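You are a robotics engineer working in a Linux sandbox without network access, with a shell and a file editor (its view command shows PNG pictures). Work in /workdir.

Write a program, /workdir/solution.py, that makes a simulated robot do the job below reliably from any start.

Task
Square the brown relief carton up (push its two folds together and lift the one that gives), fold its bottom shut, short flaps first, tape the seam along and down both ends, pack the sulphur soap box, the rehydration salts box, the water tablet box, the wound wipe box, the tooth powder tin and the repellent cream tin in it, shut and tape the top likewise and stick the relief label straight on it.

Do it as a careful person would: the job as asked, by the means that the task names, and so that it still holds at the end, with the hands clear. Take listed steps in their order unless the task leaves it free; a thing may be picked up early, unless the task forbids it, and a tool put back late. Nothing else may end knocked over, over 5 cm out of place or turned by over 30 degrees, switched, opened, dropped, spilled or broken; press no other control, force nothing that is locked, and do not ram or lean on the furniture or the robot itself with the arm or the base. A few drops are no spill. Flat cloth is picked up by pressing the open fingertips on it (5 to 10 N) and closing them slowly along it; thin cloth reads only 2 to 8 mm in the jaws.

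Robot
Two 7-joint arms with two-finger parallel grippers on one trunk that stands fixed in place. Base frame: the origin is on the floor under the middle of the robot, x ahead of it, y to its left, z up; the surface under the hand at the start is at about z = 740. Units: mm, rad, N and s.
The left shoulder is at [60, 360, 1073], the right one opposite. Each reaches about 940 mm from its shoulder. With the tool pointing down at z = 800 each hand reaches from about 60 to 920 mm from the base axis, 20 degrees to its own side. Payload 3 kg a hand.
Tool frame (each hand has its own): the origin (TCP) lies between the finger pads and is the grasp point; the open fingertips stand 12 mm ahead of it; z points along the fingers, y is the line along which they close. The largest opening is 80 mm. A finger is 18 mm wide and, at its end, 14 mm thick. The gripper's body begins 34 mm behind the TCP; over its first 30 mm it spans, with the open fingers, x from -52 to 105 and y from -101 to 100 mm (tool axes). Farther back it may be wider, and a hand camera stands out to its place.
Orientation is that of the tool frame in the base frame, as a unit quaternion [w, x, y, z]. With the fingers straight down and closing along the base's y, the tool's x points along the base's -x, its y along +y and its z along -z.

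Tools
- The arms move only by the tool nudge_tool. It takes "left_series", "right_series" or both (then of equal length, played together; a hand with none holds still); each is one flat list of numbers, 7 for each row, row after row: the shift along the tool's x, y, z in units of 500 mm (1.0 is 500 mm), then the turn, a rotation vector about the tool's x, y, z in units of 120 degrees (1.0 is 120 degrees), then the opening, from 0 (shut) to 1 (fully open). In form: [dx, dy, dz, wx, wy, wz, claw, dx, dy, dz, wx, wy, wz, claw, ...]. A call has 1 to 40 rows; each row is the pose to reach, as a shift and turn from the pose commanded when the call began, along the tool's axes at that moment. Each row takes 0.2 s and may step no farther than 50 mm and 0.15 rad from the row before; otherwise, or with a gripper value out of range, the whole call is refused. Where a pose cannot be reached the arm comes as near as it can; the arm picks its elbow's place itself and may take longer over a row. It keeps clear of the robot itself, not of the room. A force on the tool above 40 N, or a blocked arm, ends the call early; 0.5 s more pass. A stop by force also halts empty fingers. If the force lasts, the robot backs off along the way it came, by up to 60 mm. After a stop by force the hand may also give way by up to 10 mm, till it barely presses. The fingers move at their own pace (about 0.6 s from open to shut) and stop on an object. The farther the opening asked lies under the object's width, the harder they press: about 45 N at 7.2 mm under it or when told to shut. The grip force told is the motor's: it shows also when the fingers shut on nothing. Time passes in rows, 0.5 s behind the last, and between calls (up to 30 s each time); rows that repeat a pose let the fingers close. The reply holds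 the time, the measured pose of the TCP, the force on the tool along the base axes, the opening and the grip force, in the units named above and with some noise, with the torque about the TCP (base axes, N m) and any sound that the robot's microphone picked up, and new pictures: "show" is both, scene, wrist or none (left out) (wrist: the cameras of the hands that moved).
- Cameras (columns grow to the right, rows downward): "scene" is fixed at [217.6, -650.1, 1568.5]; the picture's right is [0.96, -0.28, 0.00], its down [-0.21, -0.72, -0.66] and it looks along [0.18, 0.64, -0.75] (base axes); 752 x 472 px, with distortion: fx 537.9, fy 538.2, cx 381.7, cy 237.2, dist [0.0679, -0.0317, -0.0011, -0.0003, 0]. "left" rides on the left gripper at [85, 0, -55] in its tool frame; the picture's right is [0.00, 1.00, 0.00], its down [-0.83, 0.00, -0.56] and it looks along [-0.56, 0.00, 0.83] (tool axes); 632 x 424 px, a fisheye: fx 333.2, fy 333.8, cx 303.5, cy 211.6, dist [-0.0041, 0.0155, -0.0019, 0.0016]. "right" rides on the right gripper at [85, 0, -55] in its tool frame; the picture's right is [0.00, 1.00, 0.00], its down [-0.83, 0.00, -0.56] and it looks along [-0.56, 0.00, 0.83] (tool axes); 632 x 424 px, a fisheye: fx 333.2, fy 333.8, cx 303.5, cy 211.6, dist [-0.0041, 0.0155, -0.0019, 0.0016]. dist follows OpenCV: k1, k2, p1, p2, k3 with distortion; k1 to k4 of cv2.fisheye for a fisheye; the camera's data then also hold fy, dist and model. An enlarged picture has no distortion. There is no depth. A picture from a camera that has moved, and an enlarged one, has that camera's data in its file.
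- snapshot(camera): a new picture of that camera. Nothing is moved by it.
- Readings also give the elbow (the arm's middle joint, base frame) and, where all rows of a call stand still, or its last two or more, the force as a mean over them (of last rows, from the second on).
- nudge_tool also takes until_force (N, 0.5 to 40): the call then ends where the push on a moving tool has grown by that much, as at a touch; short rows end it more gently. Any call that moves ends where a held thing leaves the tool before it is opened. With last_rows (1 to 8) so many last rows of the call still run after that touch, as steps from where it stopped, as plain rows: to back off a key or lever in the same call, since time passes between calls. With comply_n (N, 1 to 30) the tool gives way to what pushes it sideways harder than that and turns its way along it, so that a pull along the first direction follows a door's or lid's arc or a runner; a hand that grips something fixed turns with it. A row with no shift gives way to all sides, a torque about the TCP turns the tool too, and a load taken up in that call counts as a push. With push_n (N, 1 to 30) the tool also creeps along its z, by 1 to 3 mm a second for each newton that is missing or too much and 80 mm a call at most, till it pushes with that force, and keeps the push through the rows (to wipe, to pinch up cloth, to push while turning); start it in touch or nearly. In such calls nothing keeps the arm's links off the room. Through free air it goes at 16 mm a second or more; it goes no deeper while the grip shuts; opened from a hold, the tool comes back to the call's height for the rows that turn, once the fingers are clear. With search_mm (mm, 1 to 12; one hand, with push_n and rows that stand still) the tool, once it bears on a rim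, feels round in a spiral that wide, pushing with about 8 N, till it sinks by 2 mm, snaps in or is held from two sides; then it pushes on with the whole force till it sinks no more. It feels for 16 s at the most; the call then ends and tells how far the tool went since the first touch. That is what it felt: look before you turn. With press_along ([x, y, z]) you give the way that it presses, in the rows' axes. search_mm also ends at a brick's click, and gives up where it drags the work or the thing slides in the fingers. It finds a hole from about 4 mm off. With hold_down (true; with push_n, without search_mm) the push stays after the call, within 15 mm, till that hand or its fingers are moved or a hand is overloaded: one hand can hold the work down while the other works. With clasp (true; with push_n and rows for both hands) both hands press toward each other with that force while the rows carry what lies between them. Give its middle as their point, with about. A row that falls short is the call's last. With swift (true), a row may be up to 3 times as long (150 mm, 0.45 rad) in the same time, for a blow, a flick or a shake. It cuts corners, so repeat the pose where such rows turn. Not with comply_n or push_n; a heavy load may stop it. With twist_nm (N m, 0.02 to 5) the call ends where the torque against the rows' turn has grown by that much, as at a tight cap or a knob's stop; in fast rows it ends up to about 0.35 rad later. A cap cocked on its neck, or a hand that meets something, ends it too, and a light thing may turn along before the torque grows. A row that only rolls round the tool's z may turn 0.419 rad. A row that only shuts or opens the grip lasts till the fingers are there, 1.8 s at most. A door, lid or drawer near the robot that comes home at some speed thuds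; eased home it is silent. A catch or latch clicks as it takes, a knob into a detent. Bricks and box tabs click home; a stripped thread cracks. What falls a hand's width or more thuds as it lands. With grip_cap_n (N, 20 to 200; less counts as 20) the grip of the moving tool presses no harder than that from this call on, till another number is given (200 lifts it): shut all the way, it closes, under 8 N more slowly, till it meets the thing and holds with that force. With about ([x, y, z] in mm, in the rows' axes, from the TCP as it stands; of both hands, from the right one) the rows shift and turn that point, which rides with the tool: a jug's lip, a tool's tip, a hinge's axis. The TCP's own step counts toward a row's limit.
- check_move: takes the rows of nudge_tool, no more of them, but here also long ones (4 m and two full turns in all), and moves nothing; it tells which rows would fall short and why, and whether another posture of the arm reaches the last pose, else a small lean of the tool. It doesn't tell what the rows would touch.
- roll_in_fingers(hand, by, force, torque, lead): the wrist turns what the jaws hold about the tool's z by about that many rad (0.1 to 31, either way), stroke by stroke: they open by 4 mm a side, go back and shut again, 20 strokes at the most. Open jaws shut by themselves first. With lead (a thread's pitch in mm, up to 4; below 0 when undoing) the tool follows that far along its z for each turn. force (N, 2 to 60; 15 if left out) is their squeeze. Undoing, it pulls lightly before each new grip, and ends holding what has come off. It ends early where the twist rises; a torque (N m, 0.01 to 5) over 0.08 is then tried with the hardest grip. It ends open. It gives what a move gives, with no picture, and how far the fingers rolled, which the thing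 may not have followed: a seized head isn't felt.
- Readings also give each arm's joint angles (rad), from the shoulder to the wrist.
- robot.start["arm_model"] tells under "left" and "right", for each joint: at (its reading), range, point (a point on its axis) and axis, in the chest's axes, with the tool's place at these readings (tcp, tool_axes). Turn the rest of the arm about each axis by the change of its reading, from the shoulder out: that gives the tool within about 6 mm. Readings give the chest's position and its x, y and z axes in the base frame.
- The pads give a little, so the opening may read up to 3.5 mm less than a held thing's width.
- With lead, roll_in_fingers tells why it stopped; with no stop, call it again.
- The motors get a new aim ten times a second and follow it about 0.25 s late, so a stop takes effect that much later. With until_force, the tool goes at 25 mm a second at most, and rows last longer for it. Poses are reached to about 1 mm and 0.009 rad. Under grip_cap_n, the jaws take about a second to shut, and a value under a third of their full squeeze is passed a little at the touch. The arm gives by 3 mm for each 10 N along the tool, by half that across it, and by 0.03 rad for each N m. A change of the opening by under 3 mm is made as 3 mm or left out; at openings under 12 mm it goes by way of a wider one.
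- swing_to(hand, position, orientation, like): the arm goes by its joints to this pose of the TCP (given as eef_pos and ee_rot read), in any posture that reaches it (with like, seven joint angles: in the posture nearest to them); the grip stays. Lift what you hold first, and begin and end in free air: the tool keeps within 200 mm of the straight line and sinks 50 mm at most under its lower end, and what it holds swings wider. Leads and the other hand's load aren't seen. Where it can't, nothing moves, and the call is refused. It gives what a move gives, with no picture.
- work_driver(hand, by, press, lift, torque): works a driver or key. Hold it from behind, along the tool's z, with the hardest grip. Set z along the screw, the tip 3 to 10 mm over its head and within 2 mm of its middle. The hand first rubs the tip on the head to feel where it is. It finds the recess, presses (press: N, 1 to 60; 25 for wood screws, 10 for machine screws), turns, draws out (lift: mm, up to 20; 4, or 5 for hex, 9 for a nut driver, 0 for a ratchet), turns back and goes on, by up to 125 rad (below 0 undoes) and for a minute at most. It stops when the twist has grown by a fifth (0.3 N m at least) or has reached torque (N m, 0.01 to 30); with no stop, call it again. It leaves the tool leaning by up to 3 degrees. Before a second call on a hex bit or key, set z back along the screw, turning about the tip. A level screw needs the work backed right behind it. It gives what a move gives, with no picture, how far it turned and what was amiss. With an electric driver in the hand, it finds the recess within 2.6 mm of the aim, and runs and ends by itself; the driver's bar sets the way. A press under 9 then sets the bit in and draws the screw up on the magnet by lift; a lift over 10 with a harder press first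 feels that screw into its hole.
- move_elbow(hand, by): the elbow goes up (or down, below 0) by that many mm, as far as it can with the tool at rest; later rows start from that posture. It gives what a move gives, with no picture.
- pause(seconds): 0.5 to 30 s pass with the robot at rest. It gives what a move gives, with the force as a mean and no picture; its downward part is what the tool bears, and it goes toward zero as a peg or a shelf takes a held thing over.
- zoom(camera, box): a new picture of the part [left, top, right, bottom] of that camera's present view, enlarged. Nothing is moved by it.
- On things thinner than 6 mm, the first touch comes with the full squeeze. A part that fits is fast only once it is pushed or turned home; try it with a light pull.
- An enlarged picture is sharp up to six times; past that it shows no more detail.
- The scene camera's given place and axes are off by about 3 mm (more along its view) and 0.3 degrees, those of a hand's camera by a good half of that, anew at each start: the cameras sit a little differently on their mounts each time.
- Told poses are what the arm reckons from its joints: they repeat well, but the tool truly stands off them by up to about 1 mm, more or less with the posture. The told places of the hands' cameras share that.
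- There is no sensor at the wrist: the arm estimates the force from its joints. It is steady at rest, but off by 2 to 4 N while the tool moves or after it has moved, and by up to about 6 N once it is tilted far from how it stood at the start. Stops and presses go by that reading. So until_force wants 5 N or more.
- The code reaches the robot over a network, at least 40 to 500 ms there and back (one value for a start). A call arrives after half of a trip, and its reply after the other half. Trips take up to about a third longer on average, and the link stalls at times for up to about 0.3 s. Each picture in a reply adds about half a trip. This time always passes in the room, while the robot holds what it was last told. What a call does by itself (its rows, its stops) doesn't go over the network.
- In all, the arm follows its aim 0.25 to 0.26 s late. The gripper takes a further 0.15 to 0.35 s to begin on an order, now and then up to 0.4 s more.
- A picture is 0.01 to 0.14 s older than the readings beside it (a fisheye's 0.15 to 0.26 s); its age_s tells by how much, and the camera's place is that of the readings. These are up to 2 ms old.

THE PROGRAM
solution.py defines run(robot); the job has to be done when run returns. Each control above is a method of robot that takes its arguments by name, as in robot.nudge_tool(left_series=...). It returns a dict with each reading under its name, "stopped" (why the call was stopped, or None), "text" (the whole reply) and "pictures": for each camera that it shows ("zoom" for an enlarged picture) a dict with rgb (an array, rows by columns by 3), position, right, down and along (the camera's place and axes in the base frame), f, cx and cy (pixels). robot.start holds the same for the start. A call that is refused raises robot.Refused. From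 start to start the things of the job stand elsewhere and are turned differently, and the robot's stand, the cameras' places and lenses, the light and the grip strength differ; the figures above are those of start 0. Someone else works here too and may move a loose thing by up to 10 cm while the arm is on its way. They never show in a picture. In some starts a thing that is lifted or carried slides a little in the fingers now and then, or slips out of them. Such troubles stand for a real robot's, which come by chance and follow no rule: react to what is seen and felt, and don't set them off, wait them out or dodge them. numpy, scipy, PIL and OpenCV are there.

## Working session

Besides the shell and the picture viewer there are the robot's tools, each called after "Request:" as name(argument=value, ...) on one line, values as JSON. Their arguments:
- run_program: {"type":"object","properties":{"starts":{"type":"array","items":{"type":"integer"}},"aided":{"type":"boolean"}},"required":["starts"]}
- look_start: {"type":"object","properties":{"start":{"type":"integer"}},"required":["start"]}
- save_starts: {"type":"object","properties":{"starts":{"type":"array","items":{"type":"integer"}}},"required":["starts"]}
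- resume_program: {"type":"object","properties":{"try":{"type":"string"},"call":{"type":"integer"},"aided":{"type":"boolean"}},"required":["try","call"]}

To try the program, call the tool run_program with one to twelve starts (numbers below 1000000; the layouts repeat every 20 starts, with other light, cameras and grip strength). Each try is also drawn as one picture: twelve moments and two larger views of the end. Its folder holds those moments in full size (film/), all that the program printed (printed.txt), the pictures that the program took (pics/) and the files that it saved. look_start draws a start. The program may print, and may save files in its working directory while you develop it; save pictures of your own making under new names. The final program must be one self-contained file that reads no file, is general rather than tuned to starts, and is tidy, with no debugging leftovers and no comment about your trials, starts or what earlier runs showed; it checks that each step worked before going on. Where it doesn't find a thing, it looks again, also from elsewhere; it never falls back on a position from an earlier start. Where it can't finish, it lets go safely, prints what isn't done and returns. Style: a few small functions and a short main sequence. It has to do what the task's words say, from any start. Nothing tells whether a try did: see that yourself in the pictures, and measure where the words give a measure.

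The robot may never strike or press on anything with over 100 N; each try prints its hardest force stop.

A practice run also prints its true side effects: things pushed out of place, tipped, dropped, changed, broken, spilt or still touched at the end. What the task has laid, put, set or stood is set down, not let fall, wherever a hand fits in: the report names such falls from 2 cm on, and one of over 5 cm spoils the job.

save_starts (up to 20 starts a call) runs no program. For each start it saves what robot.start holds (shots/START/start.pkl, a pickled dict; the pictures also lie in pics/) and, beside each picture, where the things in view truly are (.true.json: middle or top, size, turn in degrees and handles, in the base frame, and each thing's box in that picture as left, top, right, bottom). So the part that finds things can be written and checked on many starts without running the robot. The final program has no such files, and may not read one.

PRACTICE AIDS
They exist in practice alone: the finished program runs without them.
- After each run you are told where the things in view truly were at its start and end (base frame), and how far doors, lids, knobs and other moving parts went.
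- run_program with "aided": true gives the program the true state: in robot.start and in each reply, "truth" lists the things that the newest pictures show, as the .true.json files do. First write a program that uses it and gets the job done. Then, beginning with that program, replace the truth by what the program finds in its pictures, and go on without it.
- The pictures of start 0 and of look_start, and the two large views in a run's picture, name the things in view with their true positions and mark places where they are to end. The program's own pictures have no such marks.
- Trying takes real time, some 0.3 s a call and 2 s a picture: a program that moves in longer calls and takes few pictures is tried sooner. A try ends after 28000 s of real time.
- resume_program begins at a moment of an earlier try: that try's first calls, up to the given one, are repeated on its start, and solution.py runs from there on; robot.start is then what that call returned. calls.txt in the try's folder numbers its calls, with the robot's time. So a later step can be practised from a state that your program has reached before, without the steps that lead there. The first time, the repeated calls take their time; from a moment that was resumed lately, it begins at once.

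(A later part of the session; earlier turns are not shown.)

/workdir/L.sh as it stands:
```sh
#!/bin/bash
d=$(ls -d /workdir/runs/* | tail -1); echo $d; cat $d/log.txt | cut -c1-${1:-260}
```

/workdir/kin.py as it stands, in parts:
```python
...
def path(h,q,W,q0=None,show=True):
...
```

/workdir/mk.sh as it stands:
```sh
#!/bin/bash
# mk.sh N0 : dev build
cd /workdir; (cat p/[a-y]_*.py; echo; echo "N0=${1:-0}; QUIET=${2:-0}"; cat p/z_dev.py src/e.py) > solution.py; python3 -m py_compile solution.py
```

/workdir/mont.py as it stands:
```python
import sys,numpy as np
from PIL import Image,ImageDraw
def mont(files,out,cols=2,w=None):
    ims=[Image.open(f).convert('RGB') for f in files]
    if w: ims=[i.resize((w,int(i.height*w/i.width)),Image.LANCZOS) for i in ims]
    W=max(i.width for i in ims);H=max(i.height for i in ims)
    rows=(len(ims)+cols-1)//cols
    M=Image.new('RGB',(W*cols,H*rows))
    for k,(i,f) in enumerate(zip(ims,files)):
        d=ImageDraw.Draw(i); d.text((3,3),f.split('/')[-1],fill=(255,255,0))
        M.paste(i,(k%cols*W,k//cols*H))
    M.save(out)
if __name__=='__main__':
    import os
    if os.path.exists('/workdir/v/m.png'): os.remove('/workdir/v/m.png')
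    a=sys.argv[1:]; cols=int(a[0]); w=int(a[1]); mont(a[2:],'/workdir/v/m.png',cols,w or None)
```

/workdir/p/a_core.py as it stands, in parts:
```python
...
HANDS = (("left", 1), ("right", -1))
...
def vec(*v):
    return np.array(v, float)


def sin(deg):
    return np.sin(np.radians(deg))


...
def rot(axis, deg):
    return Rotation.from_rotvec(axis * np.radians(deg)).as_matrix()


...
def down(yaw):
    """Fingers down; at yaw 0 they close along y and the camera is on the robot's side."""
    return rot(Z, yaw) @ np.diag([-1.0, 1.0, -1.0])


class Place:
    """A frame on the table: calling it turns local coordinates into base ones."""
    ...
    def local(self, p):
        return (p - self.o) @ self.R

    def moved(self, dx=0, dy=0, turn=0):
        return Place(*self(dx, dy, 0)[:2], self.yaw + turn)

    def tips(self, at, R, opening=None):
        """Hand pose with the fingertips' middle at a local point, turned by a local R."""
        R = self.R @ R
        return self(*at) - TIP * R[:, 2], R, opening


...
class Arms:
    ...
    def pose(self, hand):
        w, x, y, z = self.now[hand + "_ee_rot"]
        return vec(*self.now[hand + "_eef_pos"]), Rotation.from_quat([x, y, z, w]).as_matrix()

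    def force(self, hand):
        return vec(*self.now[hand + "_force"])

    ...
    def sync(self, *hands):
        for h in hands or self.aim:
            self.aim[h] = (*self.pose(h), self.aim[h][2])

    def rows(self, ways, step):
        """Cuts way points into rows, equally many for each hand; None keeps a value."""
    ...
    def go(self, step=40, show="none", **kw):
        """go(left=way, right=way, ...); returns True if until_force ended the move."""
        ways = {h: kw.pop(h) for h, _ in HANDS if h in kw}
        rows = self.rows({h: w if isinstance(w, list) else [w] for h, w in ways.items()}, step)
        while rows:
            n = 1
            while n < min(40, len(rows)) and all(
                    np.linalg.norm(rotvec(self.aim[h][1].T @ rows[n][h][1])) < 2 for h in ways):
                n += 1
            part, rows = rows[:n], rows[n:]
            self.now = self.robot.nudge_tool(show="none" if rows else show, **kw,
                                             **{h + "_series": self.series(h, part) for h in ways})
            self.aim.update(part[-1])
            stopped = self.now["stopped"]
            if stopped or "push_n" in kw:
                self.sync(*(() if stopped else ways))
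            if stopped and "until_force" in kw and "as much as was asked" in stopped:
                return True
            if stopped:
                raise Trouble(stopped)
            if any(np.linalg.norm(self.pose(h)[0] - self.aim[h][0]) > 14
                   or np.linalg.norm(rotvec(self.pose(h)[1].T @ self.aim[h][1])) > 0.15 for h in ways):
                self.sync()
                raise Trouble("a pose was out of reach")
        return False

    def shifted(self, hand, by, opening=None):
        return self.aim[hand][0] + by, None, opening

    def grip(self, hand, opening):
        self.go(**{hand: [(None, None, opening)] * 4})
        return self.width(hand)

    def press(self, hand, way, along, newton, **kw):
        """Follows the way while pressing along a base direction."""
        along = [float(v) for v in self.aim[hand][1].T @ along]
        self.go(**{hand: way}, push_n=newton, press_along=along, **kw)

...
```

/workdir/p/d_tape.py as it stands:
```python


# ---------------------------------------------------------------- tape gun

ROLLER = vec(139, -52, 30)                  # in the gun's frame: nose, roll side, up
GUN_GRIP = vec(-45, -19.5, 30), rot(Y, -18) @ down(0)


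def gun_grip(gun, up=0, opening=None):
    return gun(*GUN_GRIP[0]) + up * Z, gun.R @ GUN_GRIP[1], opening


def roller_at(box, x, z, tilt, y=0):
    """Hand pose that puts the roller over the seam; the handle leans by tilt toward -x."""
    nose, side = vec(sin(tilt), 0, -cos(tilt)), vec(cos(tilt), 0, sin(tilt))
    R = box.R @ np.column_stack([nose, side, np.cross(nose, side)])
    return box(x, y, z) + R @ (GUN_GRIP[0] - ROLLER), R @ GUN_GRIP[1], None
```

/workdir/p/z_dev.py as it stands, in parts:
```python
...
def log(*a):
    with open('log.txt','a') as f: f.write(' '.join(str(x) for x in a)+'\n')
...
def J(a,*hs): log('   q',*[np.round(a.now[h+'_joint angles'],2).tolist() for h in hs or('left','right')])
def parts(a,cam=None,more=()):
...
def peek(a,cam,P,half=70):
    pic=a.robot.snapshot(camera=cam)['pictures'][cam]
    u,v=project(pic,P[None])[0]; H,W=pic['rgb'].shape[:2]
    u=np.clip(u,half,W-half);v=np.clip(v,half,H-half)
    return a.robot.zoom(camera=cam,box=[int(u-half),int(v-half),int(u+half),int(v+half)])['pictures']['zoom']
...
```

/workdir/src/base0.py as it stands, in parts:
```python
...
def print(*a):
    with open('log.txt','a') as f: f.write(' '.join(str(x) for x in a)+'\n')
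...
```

View /workdir/v/m.png

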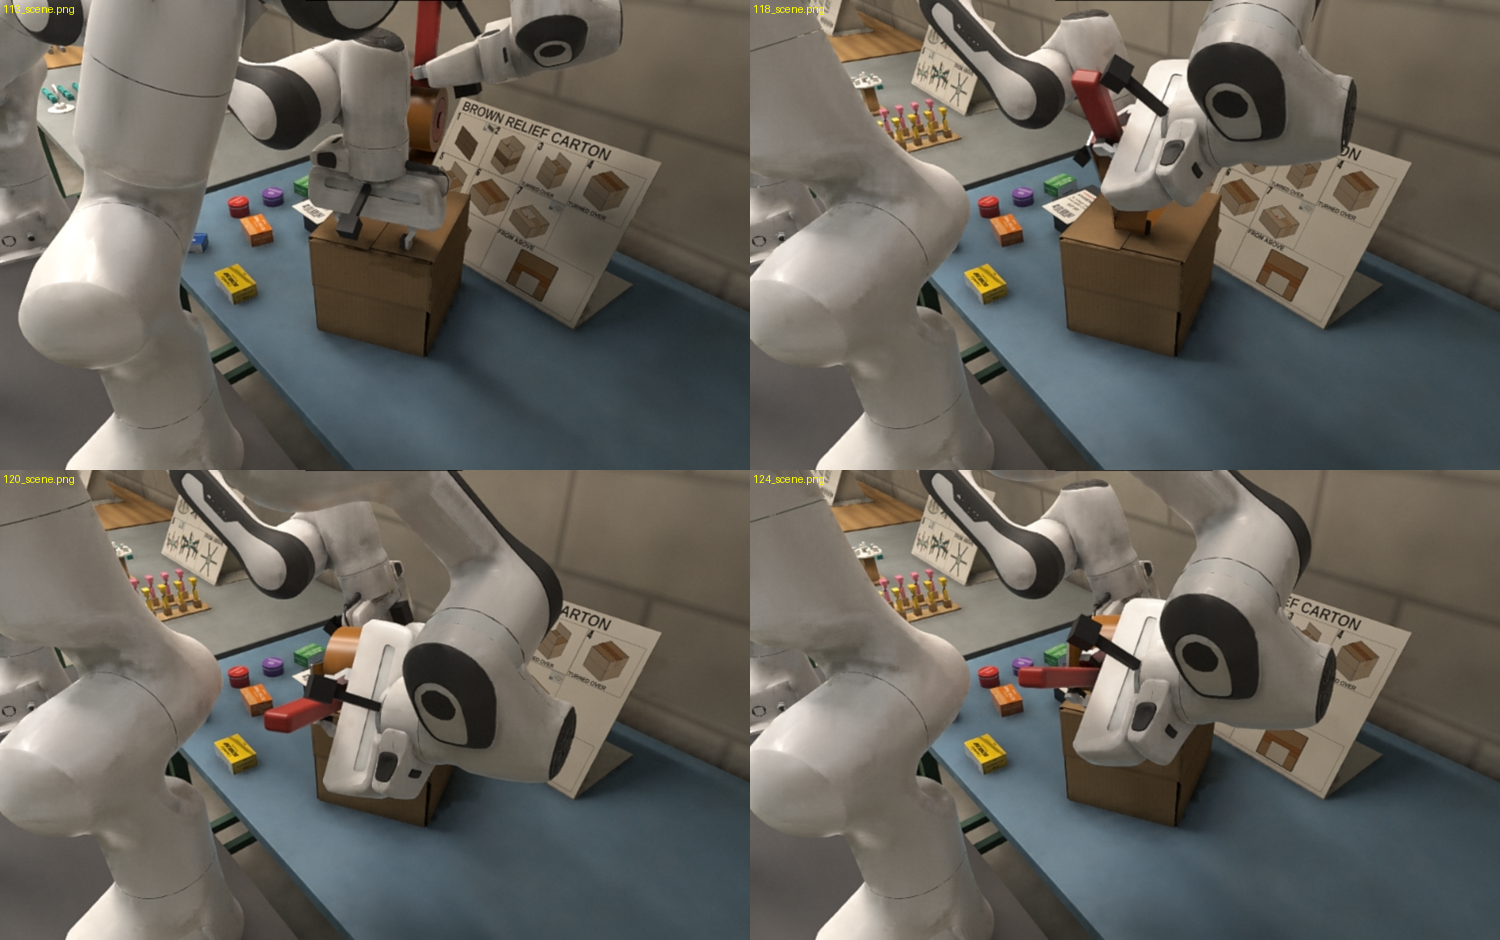

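```bash
cd /workdir && python3 - <<'E'
s=open('p/a_core.py').read()
old=s[s.index('            if stopped or "push_n" in kw:'):s.index('            if stopped and "until_force"')]
s=s.replace(old,'''            if stopped:
                self.sync()
            elif "push_n" in kw:
                self.follow_creep(ways, kw, start)
''')
s=s.replace('''            part, rows = rows[:n], rows[n:]
''','''            part, rows, start = rows[:n], rows[n:], dict(self.aim)
''')
s=s.replace('''    def shifted(''','''    def follow_creep(self, hands, kw, start):
        for h in hands:
            p, R, opening = self.aim[h]
            along = start[h][1] @ kw["press_along"]
            give = kw["push_n"] * (0.15 + 0.15 * (along @ R[:, 2]) ** 2)
            self.aim[h] = p + along * ((self.pose(h)[0] - p) @ along + give), R, opening

    def shifted(''')
open('p/a_core.py','w').write(s)
E
cat > src/e.py <<'E'
def main(a):
    box=Place(474,-291,28); top=189.5
    a.aim['left']=(*a.pose('left'),80)
    G=lambda x,z,t,y=0:roller_at(box,x,top+z,t,y)
    def rol(p,R,*_): 
        Rg=R@GUN_GRIP[1].T; return (box.local(p-Rg@(GUN_GRIP[0]-ROLLER))-[0,0,top])
    def rep(): log('      aim',rol(*a.aim['right']).round(1),'meas',rol(*a.pose('right')).round(1),'F',(box.R.T@a.force('right')).round(1),'M',(box.R.T@vec(*a.now['right_torque'])).round(2))
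    def st(way,step=8,**kw):
        a.go(right=[G(*w) for w in way],step=step,**kw); rep()
    def pr(way,d,N,step=8,**kw):
        a.press('right',[G(*w) for w in way],box.R@d,N,step=step,**kw); rep(); return rol(*a.aim['right'])
    st([(40,10,0,-220),(140,-55,-5,-140),(128,-55,-10)],40)
    x=pr([(128,-55,-10)]*8,-X,5)[0]
    x=pr([(x,-8,-10)],-X,5,5)[0]
    st([(x+2,4,-10),(x+1,12,-10),(x-4,16,-10),(104,16,-5),(102,15,0)])
    z=pr([(102,15,0)]*6+[(80,15,0)],-Z,8,5)[2]
    a.go(left=[box.tips((-80,0,top+30),down(0)),box.tips((-40,170,top+100),rot(X,-20)@down(0))])
    z=pr([(-60,z,3)],-Z,8)[2]
    R=rot(X,-20)@down(-90)
    a.go(left=[box.tips((85,150,top+70),R,30),box.tips((80,30,top+40),R,30)])
    a.go(left=box.tips((80,30,top+8),R),step=10)
    a.press('left',[(None,None,None)]*8,-Z,14,hold_down=True)
    z=pr([(-104,z,3)],-Z,8,5)[2]
    st([(-106,z+8,3),(-110,z+8,46),(-120,z+4,46),(-125,2,46),(-125,-6,46)],show='scene')
    x=pr([(-125,-6,46)]*6,X,5)[0]
    x=pr([(x,-55,46)],X,5,5,show='both')[0]; J(a); parts(a,more=['gun'])
    for t in (40,35,30): st([(x,-55,t)],show='scene')
    st([(-150,-55,30)],show='scene'); parts(a,more=['gun','tape'])
E
./mk.sh 76
```

```text
(no output)
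```

Request:
resume_program(try="035_start8", call=76, aided=true)

```text
start 8: the program ran to its end; ended at 506 s after 18 calls; force stops 0; side effects: relief carton front bottom is still touched; relief gun is still touched; picture: runs/038_start8/film.png
truly, at the start (base frame, mm): brown relief carton middle [403.0, -235.0, 742.0], turned -90.0 degrees; sulphur soap box middle [279.0, -74.0, 754.0], turned 87.0 degrees; brown relief carton inside top [363.0, -235.0, 838.0], turned -90.0 degrees; rehydration salts box middle [400.0, 62.0, 756.0], turned -102.0 degrees; water tablet box middle [271.0, 114.0, 752.0], turned 140.0 degrees; wound wipe box middle [604.0, 161.0, 755.0], turned -171.0 degrees; tooth powder tin middle [418.0, 173.0, 757.0], turned -168.0 degrees; repellent cream tin middle [504.0, 170.0, 754.0], turned 111.0 degrees; relief label middle [516.0, -34.0, 815.0], turned -90.0 degrees; carton leaflet middle [757.0, -330.0, 873.0], turned -90.0 degrees; label feeder middle [544.0, -34.0, 777.0], turned -90.0 degrees; brown relief carton back top flap middle [497.0, -425.0, 752.0], turned to 0.0 degrees (shut 90.0, open 0.0); brown relief carton left top flap middle [493.0, -220.0, 749.0], turned to 0.0 degrees (shut 90.0, open 0.0); brown relief carton right top flap middle [493.0, -440.0, 745.0], turned to -0.0 degrees (shut 90.0, open 0.0); brown relief carton front top flap middle [497.0, -235.0, 742.0], turned to 0.0 degrees (shut 90.0, open 0.0); brown relief carton back wall middle [403.0, -425.0, 752.0], turned to 178.0 degrees (shut 90.0, open 0.0)
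truly, at the end (base frame, mm): brown relief carton middle [429.0, -207.0, 881.0], turned -152.0 degrees; sulphur soap box middle [279.0, -74.0, 754.0], turned 87.0 degrees; brown relief carton inside top [475.0, -292.0, 921.0], turned -152.0 degrees; rehydration salts box middle [400.0, 62.0, 756.0], turned -102.0 degrees; water tablet box middle [271.0, 114.0, 752.0], turned 140.0 degrees; wound wipe box middle [604.0, 161.0, 755.0], turned -171.0 degrees; tooth powder tin middle [418.0, 173.0, 757.0], turned -168.0 degrees; repellent cream tin middle [504.0, 170.0, 754.0], turned 111.0 degrees; relief label middle [516.0, -34.0, 815.0], turned -90.0 degrees; brown relief carton left bottom flap middle [534.0, -262.0, 923.0], turned to 90.2 degrees (shut 90.0, open 0.0); red tape gun middle [319.0, -373.0, 1017.0], turned 28.0 degrees; brown relief carton left wall middle [576.0, -238.0, 881.0], turned to 91.7 degrees (shut 90.0, open 0.0); brown relief carton front bottom flap middle [452.0, -249.0, 927.0], turned to 90.3 degrees (shut 90.0, open 0.0); brown relief carton back bottom flap middle [503.0, -332.0, 927.0], turned to 90.1 degrees (shut 90.0, open 0.0); brown relief carton right bottom flap middle [420.0, -319.0, 923.0], turned to 90.0 degrees (shut 90.0, open 0.0); brown relief carton back wall middle [525.0, -375.0, 881.0], turned to 88.3 degrees (shut 90.0, open 0.0)
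truly, parts that move: brown relief carton back top flap turns from 90 (shut) to 0 (open) degrees: 0 at the start, 0 to 0 on the way, 0 at the end; brown relief carton left top flap turns from 90 (shut) to 0 (open) degrees: 0 at the start, 0 to 0 on the way, 0 at the end; brown relief carton right top flap turns from 90 (shut) to 0 (open) degrees: -0 at the start, -0 to -0 on the way, -0 at the end; brown relief carton front top flap turns from 90 (shut) to 0 (open) degrees: 0 at the start, -0.1 to 1 on the way, 0 at the end; brown relief carton back wall turns from 90 (shut) to 0 (open) degrees: 178 at the start, 88.3 to 178 on the way, 88.3 at the end; brown relief carton right bottom flap turns from 90 (shut) to 0 (open) degrees: 90 at the start, 90 to 90 on the way, 90 at the end; brown relief carton right wall turns from 90 (shut) to 0 (open) degrees: 91.7 at the start, 91.7 to 91.7 on the way, 91.7 at the end; brown relief carton front bottom flap turns from 90 (shut) to 0 (open) degrees: 90.2 at the start, 90.2 to 90.3 on the way, 90.3 at the end
```

```bash
cd /workdir && ./L.sh; ls runs/038*/pics/*.png
```

```text
/workdir/runs/038_start8
77[459] r[645,-202,1050] F[0,-1,-1] w22.0 
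      aim [128.  -0. -55.] meas [129.5  -0.9 -55.2] F [-0.5 -0.4 -0.6] M [-0.09  0.14  0.13]
78[461] r[640,-203,1050] F[3,1,-1] w22.0 
      aim [123.6  -0.  -55. ] meas [127.8  -0.4 -55.8] F [ 3.5 -0.6 -1.3] M [ 0.1  -0.37  0.25]
79[464] r[639,-204,1097] F[3,2,-2] w22.0 
      aim [122.2  -0.   -8. ] meas [127.4  -0.4  -9.4] F [ 3.7 -0.1 -2.4] M [ 0.17 -0.44  0.08]
80[467] r[593,-228,1129] F[2,1,1] w22.0 
   80 TEXT ['heard: rip']
      aim [102.   0.  15.] meas [100.9  -1.   15.8] F [ 2.3 -0.4  1.2] M [0.23 0.26 0.1 ]
81[470] r[574,-239,1129] F[0,1,3] w22.0 
   81 TEXT ['heard: rip']
      aim [80. -0. 14.] meas [79.  -1.  15.5] F [0.7 0.9 2.6] M [ 0.    0.18 -0.03]
82[473] l[357,-156,1030] F[1,0,-1] 
83[477] r[442,-309,1131] F[1,1,4] w22.0 
   83 TEXT ['heard: rip, rip, rip']
      aim [-60.    0.   14.4] meas [-60.1  -0.9  15.8] F [1.7 0.2 4.5] M [-0.16  0.22  0.16]
84[482] l[528,-222,971] F[1,-1,-1] 
85[484] l[529,-223,943] F[1,0,5] 
86[486] l[529,-223,943] F[1,2,13] 
87[489] r[402,-330,1130] F[1,2,7] w22.0 
   87 TEXT ['heard: rip']
      aim [-104.     0.    14.2] meas [-105.2   -0.6   15.7] F [2.  0.8 6.9] M [-0.09  0.38  0.2 ]
88[495] r[266,-402,1075] F[-2,0,-2] w22.0 
   88 TEXT ['heard: rip']
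      aim [-125.    0.   -6.] meas [-127.9   -0.7   -7.5] F [-1.4  0.8 -1.6] M [-0.01  0.79  0.07]
89[497] r[267,-401,1075] F[-3,-1,-2] w22.0 
      aim [-123.6    0.    -6. ] meas [-127.4   -0.3   -8.1] F [-3.   0.3 -1.6] M [-0.08  1.02  0.02]
90[499] r[269,-400,1026] F[-3,-2,1] w22.0 
   90 TEXT ['heard: rip']
      aim [-122.    0.  -55.] meas [-125.8   -0.2  -56.5] F [-3.8  0.1  0.9] M [-0.19  1.22  0.1 ]
   q [0.62, 0.62, 0.31, 1.66, -0.19, 0.55, -0.09] [-0.84, -0.21, 0.06, 2.67, 0.56, 1.94, -0.47]
   T C[427,-208,881] y-152 t90 | I[473,-294,921] | fbf 90 | kbf 90 | kw 88 | lbf 90 | lw 92 | rbf 90 | red tape gun [309,-378,1004] y28 t90 
91[501] r[283,-393,1037] F[-5,-2,-1] w22.3 
   91 TEXT ['heard: snap']
      aim [-122.    0.  -55.] meas [-126.2    0.3  -55.9] F [-5.8  0.4 -1.2] M [-0.02  0.96  0.21]
92[502] r[295,-387,1046] F[-11,-7,6] w22.3 
      aim [-122.   -0.  -55.] meas [-128.5    1.   -54.9] F [-12.7  -0.7   5.9] M [0.19 1.03 0.28]
93[504] r[307,-380,1054] F[-13,-8,13] w22.9 
      aim [-122.    0.  -55.] meas [-129.4    1.5  -52.7] F [-15.6  -1.2  13.3] M [0.26 1.   0.27]
94[506] r[286,-391,1050] F[1,0,-1] w22.0 
      aim [-150.    0.  -55.] meas [-149.4   -0.5  -55.2] F [ 0.9  0.1 -1. ] M [-0.13  0.29  0.19]
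   T C[429,-207,881] y-152 t90 | I[475,-292,921] | fbf 90 | kbf 90 | kw 88 | lbf 90 | lw 92 | rbf 90 | red tape gun [319,-373,1017] y28 t90 
runs/038_start8/pics/110_scene.png
runs/038_start8/pics/123_scene.png
runs/038_start8/pics/125_right.png
runs/038_start8/pics/125_scene.png
runs/038_start8/pics/126_scene.png
runs/038_start8/pics/127_scene.png
runs/038_start8/pics/128_scene.png
runs/038_start8/pics/129_scene.png
```

```bash
cd /workdir && d=runs/038_start8/pics; python3 mont.py 2 750 $d/125_scene.png $d/129_scene.png; ls runs/038_start8/film
```

```text
00_449s.png
01_452s.png
02_477s.png
03_477s.png
04_495s.png
05_499s.png
06_501s.png
07_503s.png
08_504s.png
09_504s.png
10_506s.png
11_506s.png
```

View /workdir/runs/038_start8/film.png

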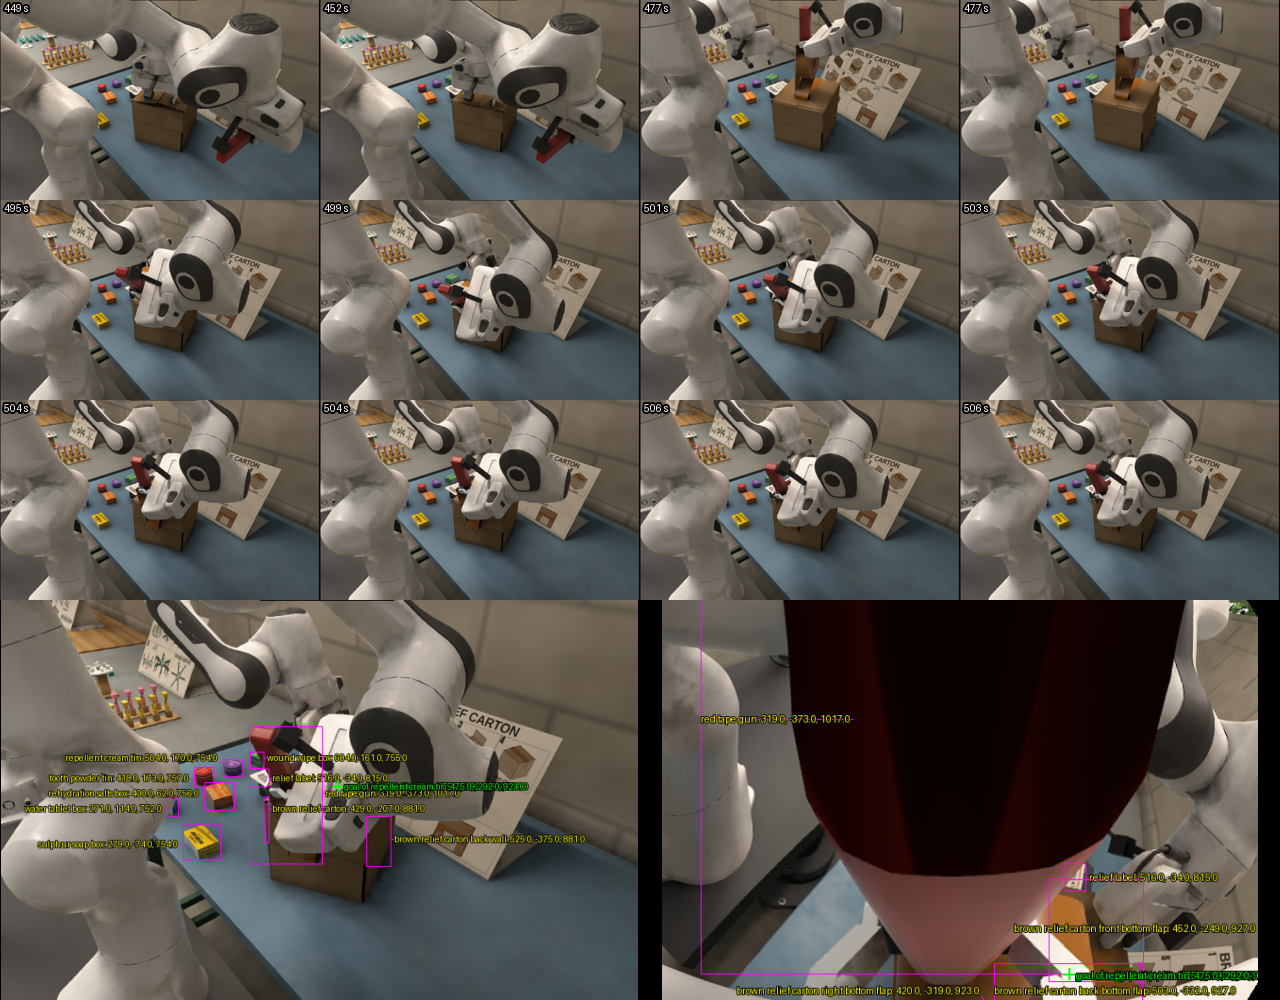

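```bash
cd /workdir && cat > /tmp/k.py <<'E'
import sys; sys.path.insert(0,'/workdir')
from kin import *
exec(open('/workdir/p/a_core.py').read()); exec(open('/workdir/p/d_tape.py').read())
print(M['left']['range'])
def cl(box,s,z,roll,pitch,half):
    Q=rot(Y,roll)
    R=Q@rot(X,-s*(90-pitch))@down(s*90)
    return box.tips(vec(0,s*half,z),R)[:2]
for box in (Place(474,-291,28),Place(580,-150,28)):
  for h,s,q in(('left',1,[0.63, 0.62, 0.3, 1.66, -0.19, 0.55, -0.09]),('right',-1,[0.13, -0.54, -0.98, 2.62, -0.34, 0.66, -0.61])):
    W=[box.tips((0,s*150,350),down(-s*90))[:2],cl(box,s,300,-180,-40,150),cl(box,s,135,-180,-15,97),cl(box,s,190,-180,0,97),cl(box,s,190,-90,0,97),cl(box,s,190,0,0,97),cl(box,s,60,0,30,97),cl(box,s,300,0,45,150),box.tips((0,s*150,350),down(0))[:2],box.tips((0,s*80,200),down(-s*90))[:2]]
    path(h,q,W); print()
E
python3 /tmp/k.py | cut -c1-150
```

```text
[[-2.86234, 2.86234], [-1.72788, 1.72788], [-2.86234, 2.86234], [0.10472, 3.03687], [-2.86234, 2.86234], [-0.57596, 3.12414], [-3.64774, 2.07694]]
l [ 404. -159. 1102.] q [ 0.64  0.22  0.38  1.72 -0.09  1.22 -0.04] marg 1.32 err 0 0.0 elb [ 157.  249. 1365.] wr [ 359.  -83. 1309.]
l [ 399. -150. 1048.] q [-0.04  0.17  1.07  2.44  0.2  -0.25 -0.34] marg 0.32 err 0 0.0 elb [ 155.  292. 1378.] wr [ 274.   23. 1117.]
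l [ 423. -195.  878.] q [ 0.17  1.11  0.85  2.25 -0.14 -0.58 -0.77] marg 0.0 err 121 0.54 elb [ 352.  246. 1163.] wr [252.  -6. 879.]
l [ 423. -195.  930.] q [-0.15  1.71  1.24  2.26 -0.38 -0.58 -1.4 ] marg 0.0 err 114 0.51 elb [ 377.  329. 1003.] wr [234. -26. 915.]
l [ 423. -195.  930.] q [-0.18  1.73  1.31  2.25 -0.36 -0.58 -0.01] marg 0.0 err 85 0.47 elb [ 378.  336. 1002.] wr [253. -31. 940.]
l [ 423. -195.  930.] q [-0.18  1.73  1.31  2.25 -0.36 -0.58  1.56] marg 0.0 err 85 0.47 elb [ 378.  336. 1002.] wr [253. -31. 940.]
l [ 424. -196.  806.] q [ 0.08  1.39  1.08  2.11  0.19 -0.58  1.85] marg 0.0 err 81 0.36 elb [ 371.  263. 1090.] wr [251. -56. 895.]
l [ 400. -151. 1048.] q [ 0.66  0.08  0.46  2.32  0.94 -0.06  2.08] marg 0.0 err 0 0.12 elb [ 116.  270. 1382.] wr [ 251.  -23. 1158.]
l [ 404. -159. 1102.] q [ 0.75  0.21  0.25  1.72 -0.06  1.22  1.51] marg 0.57 err 0 0.0 elb [ 151.  246. 1365.] wr [ 358.  -84. 1309.]
l [ 436. -220.  952.] q [ 0.66  0.59  0.41  1.58 -0.26  1.02  0.06] marg 1.13 err 0 0.0 elb [ 229.  187. 1292.] wr [ 400. -140. 1159.]

r [ 544. -423. 1102.] q [ 0.98 -0.4  -1.    2.2  -0.36  1.19 -1.91] marg 0.84 err 0 0.0 elb [  73. -466. 1381.] wr [ 457. -437. 1309.]
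r [ 549. -432. 1048.] q [ 1.73 -0.57 -1.93  1.87  0.16  1.6  -2.2 ] marg 0.94 err 0 0.0 elb [ 167. -540. 1323.] wr [ 545. -576. 1220.]
r [ 525. -387.  878.] q [ 1.92 -1.02 -2.18  1.89  0.16  1.54 -2.27] marg 0.68 err 0 0.0 elb [ 224. -613. 1199.] wr [ 552. -582.  986.]
r [ 525. -387.  930.] q [ 1.89 -1.09 -2.15  1.82  0.3   1.74 -2.21] marg 0.64 err 0 0.0 elb [ 221. -624. 1180.] wr [ 560. -603.  982.]
r [ 525. -387.  930.] q [ 2.16 -0.86 -2.47  1.79  0.52  1.85 -0.85] marg 0.39 err 0 0.0 elb [ 258. -566. 1231.] wr [ 571. -597.  996.]
r [ 525. -387.  930.] q [ 2.41 -0.76 -2.76  1.77  0.66  1.95  0.59] marg 0.1 err 0 0.0 elb [ 283. -520. 1250.] wr [ 579. -593. 1003.]
r [ 524. -386.  806.] q [ 2.55 -0.69 -2.84  1.95  0.5   1.37  0.47] marg 0.02 err 0 0.0 elb [ 291. -487. 1265.] wr [ 555. -528.  977.]
r [ 548. -431. 1048.] q [ 2.51 -0.22 -2.84  1.89  0.45  1.65  0.66] marg 0.03 err 0 0.0 elb [ 191. -426. 1365.] wr [ 546. -542. 1244.]
r [ 544. -423. 1102.] q [ 2.6   0.22 -2.75  2.21  0.09  1.13 -0.69] marg 0.11 err 0 0.0 elb [  82. -336. 1398.] wr [ 458. -406. 1309.]
r [ 512. -362.  952.] q [ 2.79  0.11 -2.79  2.53  0.06  0.71 -2.1 ] marg 0.07 err 0 0.0 elb [ 110. -348. 1395.] wr [ 424. -358. 1159.]

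l [ 510.  -18. 1102.] q [ 0.38  0.1   0.33  1.87 -0.04  1.18 -0.36] marg 1.17 err 0 0.0 elb [ 152.  294. 1379.] wr [ 444.   41. 1309.]
l [ 505.   -9. 1048.] q [ 0.53 -0.04  0.22  2.34  1.6   0.26 -1.81] marg 0.7 err 0 0.0 elb [ 111.  310. 1392.] wr [ 362.   79. 1197.]
l [529. -54. 878.] q [ 0.5   0.45  0.13  2.23  2.57  0.88 -2.94] marg 0.3 err 0 0.0 elb [ 241.  250. 1322.] wr [ 430.   95. 1015.]
l [529. -54. 930.] q [ 0.44  0.4   0.14  2.32  2.59  1.18 -2.97] marg 0.27 err 0 0.0 elb [ 233.  264. 1332.] wr [ 419.  122. 1017.]
l [529. -54. 930.] q [ 0.24  0.42  0.35  2.32  2.56  1.13 -1.46] marg 0.3 err 0 0.0 elb [ 248.  286. 1330.] wr [ 423.  125. 1017.]
l [529. -54. 930.] q [0.   0.47 0.58 2.3  2.53 1.08 0.03] marg 0.34 err 0 0.0 elb [ 266.  314. 1322.] wr [ 429.  128. 1018.]
l [530. -55. 806.] q [0.19 0.67 0.48 2.04 2.56 0.49 0.  ] marg 0.3 err 0 0.0 elb [ 303.  275. 1274.] wr [466.  64. 986.]
l [ 506.  -10. 1048.] q [-0.53 -0.12  1.25  2.34  1.4   0.34  1.57] marg 0.5 err 0 0.0 elb [  89.  286. 1390.] wr [ 359.   78. 1195.]
l [ 510.  -18. 1102.] q [-0.45  0.27  1.25  1.86 -0.27  1.21  1.38] marg 0.7 err 0 0.0 elb [ 192.  337. 1371.] wr [ 454.   51. 1309.]
l [542. -79. 952.] q [-0.18  0.83  1.15  1.73 -0.82  1.16  0.13] marg 0.9 err 0 0.0 elb [ 325.  333. 1262.] wr [ 512.    3. 1159.]

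r [ 650. -282. 1102.] q [ 1.07  0.22 -1.02  1.83  0.2   1.2  -2.07] marg 1.21 err 0 0.0 elb [ 175. -296. 1372.] wr [ 562. -282. 1309.]
r [ 655. -291. 1048.] q [ 0.46  0.59 -0.76  1.52  0.98  1.88 -2.45] marg 1.14 err 0 0.0 elb [ 288. -311. 1302.] wr [ 659. -419. 1233.]
r [ 631. -246.  878.] q [ 0.28  0.93 -0.53  1.51  1.24  2.   -2.63] marg 0.8 err 0 0.0 elb [ 356. -319. 1205.] wr [ 677. -425. 1006.]
r [ 631. -246.  930.] q [ 0.17  0.94 -0.44  1.45  1.34  2.22 -2.53] marg 0.79 err 0 0.0 elb [ 361. -345. 1199.] wr [ 684. -453. 1002.]
r [ 631. -246.  930.] q [ 0.22  0.96 -0.52  1.45  1.38  2.26 -0.97] marg 0.76 err 0 0.0 elb [ 362. -335. 1194.] wr [ 684. -452. 1003.]
r [ 631. -246.  930.] q [ 0.26  0.99 -0.58  1.45  1.42  2.29  0.59] marg 0.74 err 0 0.0 elb [ 363. -327. 1190.] wr [ 685. -452. 1003.]
r [ 630. -245.  806.] q [ 0.5   1.03 -0.73  1.58  1.31  1.83  0.41] marg 0.7 err 0 0.0 elb [ 352. -262. 1183.] wr [ 665. -384.  979.]
r [ 654. -290. 1048.] q [ 0.66  0.66 -1.02  1.54  1.05  1.9   0.65] marg 1.06 err 0 0.0 elb [ 284. -275. 1295.] wr [ 653. -400. 1245.]
r [ 650. -282. 1102.] q [ 1.22  0.3  -1.2   1.82  0.29  1.22 -0.56] marg 1.21 err 0 0.0 elb [ 174. -273. 1366.] wr [ 563. -276. 1309.]
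r [ 618. -221.  952.] q [ 1.03  0.32 -0.82  2.09  0.32  0.85 -2.03] marg 0.94 err 0 0.0 elb [ 191. -258. 1354.] wr [ 530. -223. 1159.]
```

```bash
cd /workdir && awk '/^def main/,0' runs/021_start8/solution.py; cat runs/021_start8/log.txt runs/022_start8/log.txt 2>/dev/null| cut -c1-200 | head -50
```

```text
def main(b):
    see(b)
    c=T(b,'brown relief carton'); th=T(b,'brown relief carton right wall')['now']
    Rc=rot(Z,c['yaw']+90); o=A([*c['centre'][:2],740])
    P=lambda u,v,z:o+Rc@A([u,v,z])
    v0=-135/np.tan(np.radians(th))
    def hands(mid,Q,gap,al=90,g=60):
        out={}
        for h,s in(('left',1),('right',-1)):
            R=Q@rot(X,-s*al)@down(s*90)
            out[h]=(mid+Q@A([0,s*gap/2,0])-R[:,2]*12,R,g)
        return out
    mid=P(0,v0,135); Q=Rc@rot(Y,-90)
    b.move(left=(mid+[0,180,120],down(0)),right=(mid+[0,-180,120],down(0)))
    b.move(**hands(mid+[0,0,100],Q,280)); J(b)
    b.move(**hands(mid,Q,270),show='scene'); J(b); parts(b)
    b.move(**hands(mid,Q,232),step=8,show='scene'); parts(b)
    b.move(**hands(mid,Q,218),step=3,show='scene'); parts(b)
    b.move(**hands(mid+[0,0,70],Q,218),step=15,show='scene'); parts(b)
    b.move(**hands(mid+[0,0,70],Rc,218),show='scene'); parts(b); J(b)
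    dz=mid[2]+70-881
    b.move(**hands(mid+[0,0,70-dz],Rc,218),step=8,show='scene'); parts(b)
    b.move(**hands(mid+[0,0,70-dz],Rc,280),step=8,show='scene'); parts(b)
    b.move(**hands(mid+[0,0,200],Rc,400))
    b.move(left=([400,200,1100],DOWN),right=([400,-600,1100],DOWN),show='scene'); parts(b); J(b)
   T C [355.0, -347.0, 742.0] yaw -91.0 tilt 0 | kbf 0 | ktf 0 | kw 97 | lbf 0 | ltf 0 | lw 83 | rbf 0 | rtf -0 | rw 83
[72] l [355, -184, 995] e[1, 0, 0] 0.01 F[1, 1, 0] 
[72] r [355, -544, 994] e[0, 0, -1] 0.00 F[2, -1, -1] 
[75] l [358, -212, 976] e[0, 0, 1] 0.00 F[-1, 0, 0] 
[75] r [352, -516, 974] e[0, 0, 0] 0.01 F[-1, 1, 4] 
   q [0.426, 0.396, 0.52, 2.232, 2.342, 1.03, -1.328] [1.009, -0.789, -1.963, 2.349, 0.372, 1.649, -0.757]
[76] l [357, -217, 876] e[0, 0, 1] 0.00 F[0, -1, -1] 
[76] r [352, -510, 874] e[-1, 0, -1] 0.01 F[0, 1, 4] 
   q [0.468, 0.668, 0.454, 2.138, 2.311, 1.112, -1.487] [1.183, -0.972, -2.194, 2.288, 0.222, 1.517, -0.824]
   T C [355.0, -347.0, 742.0] yaw -91.0 tilt 0 | fbf -0 | ftf 0 | kbf 0 | ktf 0 | kw 97 | lbf 0 | ltf 0 | lw 83 | rbf 0 | rtf -0 | rw 83
[78] l [358, -234, 876] e[1, 2, 1] 0.00 F[-1, 1, 0] 
[78] r [353, -493, 875] e[0, -1, 0] 0.01 F[1, -1, 5] 
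   T C [355.0, -353.0, 742.0] yaw -91.0 tilt 0 | fbf 0 | ftf 0 | kbf 0 | ktf 0 | kw 94 | lbf 0 | ltf 0 | lw 86 | rbf 0 | rtf -0 | rw 86
[79] l [358, -238, 876] e[1, 5, 0] 0.01 F[-3, 13, 4] 
[79] r [353, -489, 875] e[0, -5, 0] 0.01 F[1, -11, 8] w60.8 g2.2 
   T C [355.0, -363.0, 742.0] yaw -92.0 tilt 0 | fbf 0 | ftf 0 | kbf 0 | ktf 0 | kw 90 | lbf 0 | ltf 0 | lw 90 | rbf 0 | rtf -0 | rw 90
[81] l [358, -238, 943] e[1, 5, -2] 0.00 F[-2, 14, -1] 
[81] r [353, -490, 944] e[0, -5, -1] 0.01 F[1, -11, 2] 
   T C [355.0, -364.0, 810.0] yaw -92.0 tilt 0 | fbf 0 | ftf 0 | kbf 0 | ktf 0 | kw 90 | lbf 0 | ltf 0 | lw 90 | rbf 0 | rtf -0 | rw 90
[85] l [358, -238, 943] e[1, 5, -2] 0.01 F[-1, 11, -2] 
[85] r [353, -490, 944] e[0, -5, -1] 0.00 F[-1, -11, 2] 
   TEXT ['the right upper arm leant on something, up to 6 N']
   T C [245.0, -361.0, 871.0] yaw -90.0 tilt 59 | fbf -1 | ftf 0 | kbf 0 | ktf 0 | kw 91 | lbf 0 | ltf 0 | lw 89 | rbf 0 | rtf -0 | rw 89
   q [0.239, 0.625, 0.754, 2.115, 2.292, 0.902, 0.087] [1.335, -0.545, -2.26, 2.382, 0.538, 1.681, 0.552]
[87] l [359, -239, 921] e[3, 4, 40] 0.01 F[0, 1, -1] in row 5 (left hand): the force on the tool passed its limit at 40 N (th
[87] r [353, -491, 920] e[0, -6, 39] 0.01 F[0, 0, 3] in row 5 (left hand): the force on the tool passed its limit at 40 N (th
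HALT stopped in row 5 (left hand): the force on the tool passed its limit at 40 N (the readings are from after the stop); the commanded pose is now the measured one
[83] l [493, -164, 945] e[1, 5, 0] 0.00 F[-2, 10, 0] 
[83] r [488, -416, 945] e[0, -5, 0] 0.01 F[0, -11, 3] 
[86] l [494, -164, 946] e[1, 5, 0] 0.00 F[-2, 9, 0] 
[86] r [488, -417, 945] e[0, -6, 0] 0.01 F[-1, -10, 2] 
   T C [357.0, -288.0, 946.0] yaw -91.0 tilt 90 | ftf 0 | lbf 0 | ltf 0 | lw 90 | rbf 0 | rtf -0 | rw 90
   q [0.19, 0.611, 0.529, 2.014, 1.997, 1.026, 0.374] [1.641, -0.696, -2.204, 2.248, 0.733, 1.459, 0.677]
[88] l [493, -164, 885] e[1, 5, 0] 0.00 F[-2, 10, 0] 
[88] r [487, -416, 885] e[-1, -5, 0] 0.01 F[0, -9, 3] 
[90] l [494, -164, 882] e[1, 5, 12] 0.00 F[-1, -1, 2] in row 4 (left hand): the force on the tool changed by as much as was as
[90] r [487, -416, 880] e[-1, -5, 10] 0.00 F[0, 0, 3] in row 4 (left hand): the force on the tool changed by as much as was as
[92] l [493, -138, 880] e[0, 0, 0] 0.00 F[-2, -2, 1] 
[92] r [488, -443, 881] e[0, -1, 0] 0.01 F[-1, 2, 3] 
   T ftf 0 | lbf 0 | ltf 0 | lw 90 | rbf 0 | rtf -0 | rw 90
```

```bash
cd /workdir && cp src/e.py src/e3.py && cat > src/e.py <<'E'
def clasp(box,z,half,roll=0,pitch=0,x=0):
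    return {h:box.tips((x,s*(half+9*abs(sin(pitch))),z),rot(Y,roll)@rot(X,-s*(90-pitch))@down(s*90),60) for h,s in HANDS}
def both(a,poses,**kw):
    return a.go(**{h:[p[h] for p in poses] for h,_ in HANDS},**kw)
def main(a):
    box=Place(476,-291,28); top=189.5; gun=Place(427,-651,2)
    a.aim['left']=(*a.pose('left'),30)
    G=lambda x,z,t,y=0:roller_at(box,x,top+z,t,y)
    a.go(left=[a.shifted('left',60*Z),box.tips((40,150,350),rot(X,-20)@down(-90),60)])
    a.go(right=[G(-150,30,20),G(-60,30,0,-200),gun_grip(gun,200),gun_grip(gun,20)])
    a.go(right=gun_grip(gun,1),step=5); a.grip('right',60); a.go(right=gun_grip(gun,200),show='scene'); parts(a,more=['gun']); J(a)
    peek(a,'scene',box(-50,0,170),90)
    b0=box.moved(turn=-28)
    a.go(left=b0.tips((0,170,350),down(-90)),right=b0.tips((0,-170,350),down(90)))
    both(a,[clasp(b0,330,170,-180,-40),clasp(b0,300,170,-180,-15),clasp(box,260,150,-180,-15),clasp(box,135,125,-180,-15)],show='scene'); J(a); parts(a)
    both(a,[clasp(box,135,92,-180,-15)],step=5,show='scene'); parts(a)
    both(a,[clasp(box,200,92,-180,-15)],step=15,show='scene'); parts(a)
    both(a,[clasp(box,200,92,-180,0)],show='scene'); parts(a)
    both(a,[clasp(box,200,92,r,0) for r in (-135,-90)],show='scene'); parts(a); J(a)
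    both(a,[clasp(box,200,92,r,0) for r in (-45,0)],show='scene'); parts(a); J(a)
    both(a,[clasp(box,200,92,0,25)],show='scene'); parts(a); J(a)
    both(a,[clasp(box,70,92,0,25)],step=20,show='scene'); parts(a); J(a)
E
./mk.sh 94
```

```text
(no output)
```

Request:
resume_program(try="038_start8", call=94, aided=true)

```text
start 8: the program ran to its end; ended at 532 s after 10 calls; force stops 0; side effects: none; picture: runs/039_start8/film.png
truly, at the start (base frame, mm): brown relief carton middle [403.0, -235.0, 742.0], turned -90.0 degrees; sulphur soap box middle [279.0, -74.0, 754.0], turned 87.0 degrees; brown relief carton inside top [363.0, -235.0, 838.0], turned -90.0 degrees; rehydration salts box middle [400.0, 62.0, 756.0], turned -102.0 degrees; water tablet box middle [271.0, 114.0, 752.0], turned 140.0 degrees; wound wipe box middle [604.0, 161.0, 755.0], turned -171.0 degrees; tooth powder tin middle [418.0, 173.0, 757.0], turned -168.0 degrees; repellent cream tin middle [504.0, 170.0, 754.0], turned 111.0 degrees; relief label middle [516.0, -34.0, 815.0], turned -90.0 degrees; carton leaflet middle [757.0, -330.0, 873.0], turned -90.0 degrees; label feeder middle [544.0, -34.0, 777.0], turned -90.0 degrees; brown relief carton back top flap middle [497.0, -425.0, 752.0], turned to 0.0 degrees (shut 90.0, open 0.0); brown relief carton left top flap middle [493.0, -220.0, 749.0], turned to 0.0 degrees (shut 90.0, open 0.0); brown relief carton right top flap middle [493.0, -440.0, 745.0], turned to -0.0 degrees (shut 90.0, open 0.0); brown relief carton front top flap middle [497.0, -235.0, 742.0], turned to 0.0 degrees (shut 90.0, open 0.0); brown relief carton back wall middle [403.0, -425.0, 752.0], turned to 178.0 degrees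 (shut 90.0, open 0.0)
truly, at the end (base frame, mm): brown relief carton middle [428.0, -206.0, 881.0], turned -152.0 degrees; sulphur soap box middle [279.0, -74.0, 754.0], turned 87.0 degrees; brown relief carton inside top [474.0, -291.0, 921.0], turned -152.0 degrees; rehydration salts box middle [400.0, 62.0, 756.0], turned -102.0 degrees; water tablet box middle [271.0, 114.0, 752.0], turned 140.0 degrees; wound wipe box middle [604.0, 161.0, 755.0], turned -171.0 degrees; tooth powder tin middle [418.0, 173.0, 757.0], turned -168.0 degrees; repellent cream tin middle [504.0, 170.0, 754.0], turned 111.0 degrees; relief label middle [516.0, -34.0, 815.0], turned -90.0 degrees; brown relief carton back wall middle [524.0, -374.0, 881.0], turned to 88.3 degrees (shut 90.0, open 0.0); brown relief carton back bottom flap middle [502.0, -331.0, 927.0], turned to 90.1 degrees (shut 90.0, open 0.0); brown relief carton front bottom flap middle [451.0, -248.0, 927.0], turned to 90.3 degrees (shut 90.0, open 0.0); brown relief carton left bottom flap middle [533.0, -261.0, 923.0], turned to 90.2 degrees (shut 90.0, open 0.0); brown relief carton right bottom flap middle [419.0, -319.0, 923.0], turned to 90.0 degrees (shut 90.0, open 0.0); brown relief carton back top flap middle [524.0, -373.0, 788.0], turned to 0.7 degrees (shut 90.0, open 0.0); brown relief carton front top flap middle [428.0, -207.0, 788.0], turned to 0.7 degrees (shut 90.0, open 0.0)
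truly, parts that move: brown relief carton back top flap turns from 90 (shut) to 0 (open) degrees: 0 at the start, 0 to 0.7 on the way, 0.7 at the end; brown relief carton left top flap turns from 90 (shut) to 0 (open) degrees: 0 at the start, 0 to 0 on the way, 0 at the end; brown relief carton right top flap turns from 90 (shut) to 0 (open) degrees: -0 at the start, -0 to -0 on the way, -0 at the end; brown relief carton front top flap turns from 90 (shut) to 0 (open) degrees: 0 at the start, 0 to 1 on the way, 0.7 at the end; brown relief carton back wall turns from 90 (shut) to 0 (open) degrees: 178 at the start, 88.3 to 178 on the way, 88.3 at the end; brown relief carton right bottom flap turns from 90 (shut) to 0 (open) degrees: 90 at the start, 90 to 90 on the way, 90 at the end; brown relief carton right wall turns from 90 (shut) to 0 (open) degrees: 91.7 at the start, 91.7 to 91.7 on the way, 91.7 at the end; brown relief carton front bottom flap turns from 90 (shut) to 0 (open) degrees: 90.2 at the start, 90.2 to 90.3 on the way, 90.3 at the end
```

```bash
cd /workdir && ./L.sh; ls runs/039*/pics/*.png
```

```text
/workdir/runs/039_start8
95[508] l[438,-137,1093] F[1,-1,-1] 
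96[514] r[381,-672,789] F[1,0,-4] w22.0 
97[516] r[382,-672,771] F[1,0,-5] w22.0 
98[518] r[381,-672,771] F[1,0,-2] 
99[520] r[381,-672,970] F[1,0,-1] 
   T C[428,-206,881] y-152 t90 | I[474,-291,921] | fbf 90 | kbf 90 | lbf 90 | lw 92 | rbf 90 | red tape gun [429,-653,769] y2 t0  | rw 92
   q [0.49, 0.06, 0.43, 2.05, 0.05, 0.7, -0.21] [-0.76, -0.21, -0.04, 2.66, 0.46, 0.52, -1.21]
102[524] l[475,-122,1094] F[0,0,-2] r[476,-462,1102] F[1,0,-2] 
103[531] l[398,-148,984] F[1,-1,1] r[550,-430,972] F[0,0,3] 
   103 TEXT ['left hand out of reach, approached as far as the arm can: row 18 (row 18: joint 5 at its end (1 is at the shoulder); short by 21.0 mm and 0.0 rad)']
TROUBLE a pose was out of reach
runs/039_start8/pics/131_scene.png
runs/039_start8/pics/136_scene.png
runs/039_start8/pics/137_scene.png
runs/039_start8/pics/138_zoom.png
runs/039_start8/pics/140_scene.png
runs/039_start8/pics/141_scene.png
```

```bash
cd /workdir && d=runs/039_start8/pics; python3 mont.py 2 700 $d/138_zoom.png $d/141_scene.png; tail -3 runs/039_start8/calls.txt | cut -c1-300
```

```text
102 524.2 s nudge_tool
103 531.4 s nudge_tool
104 531.7 s snapshot
```

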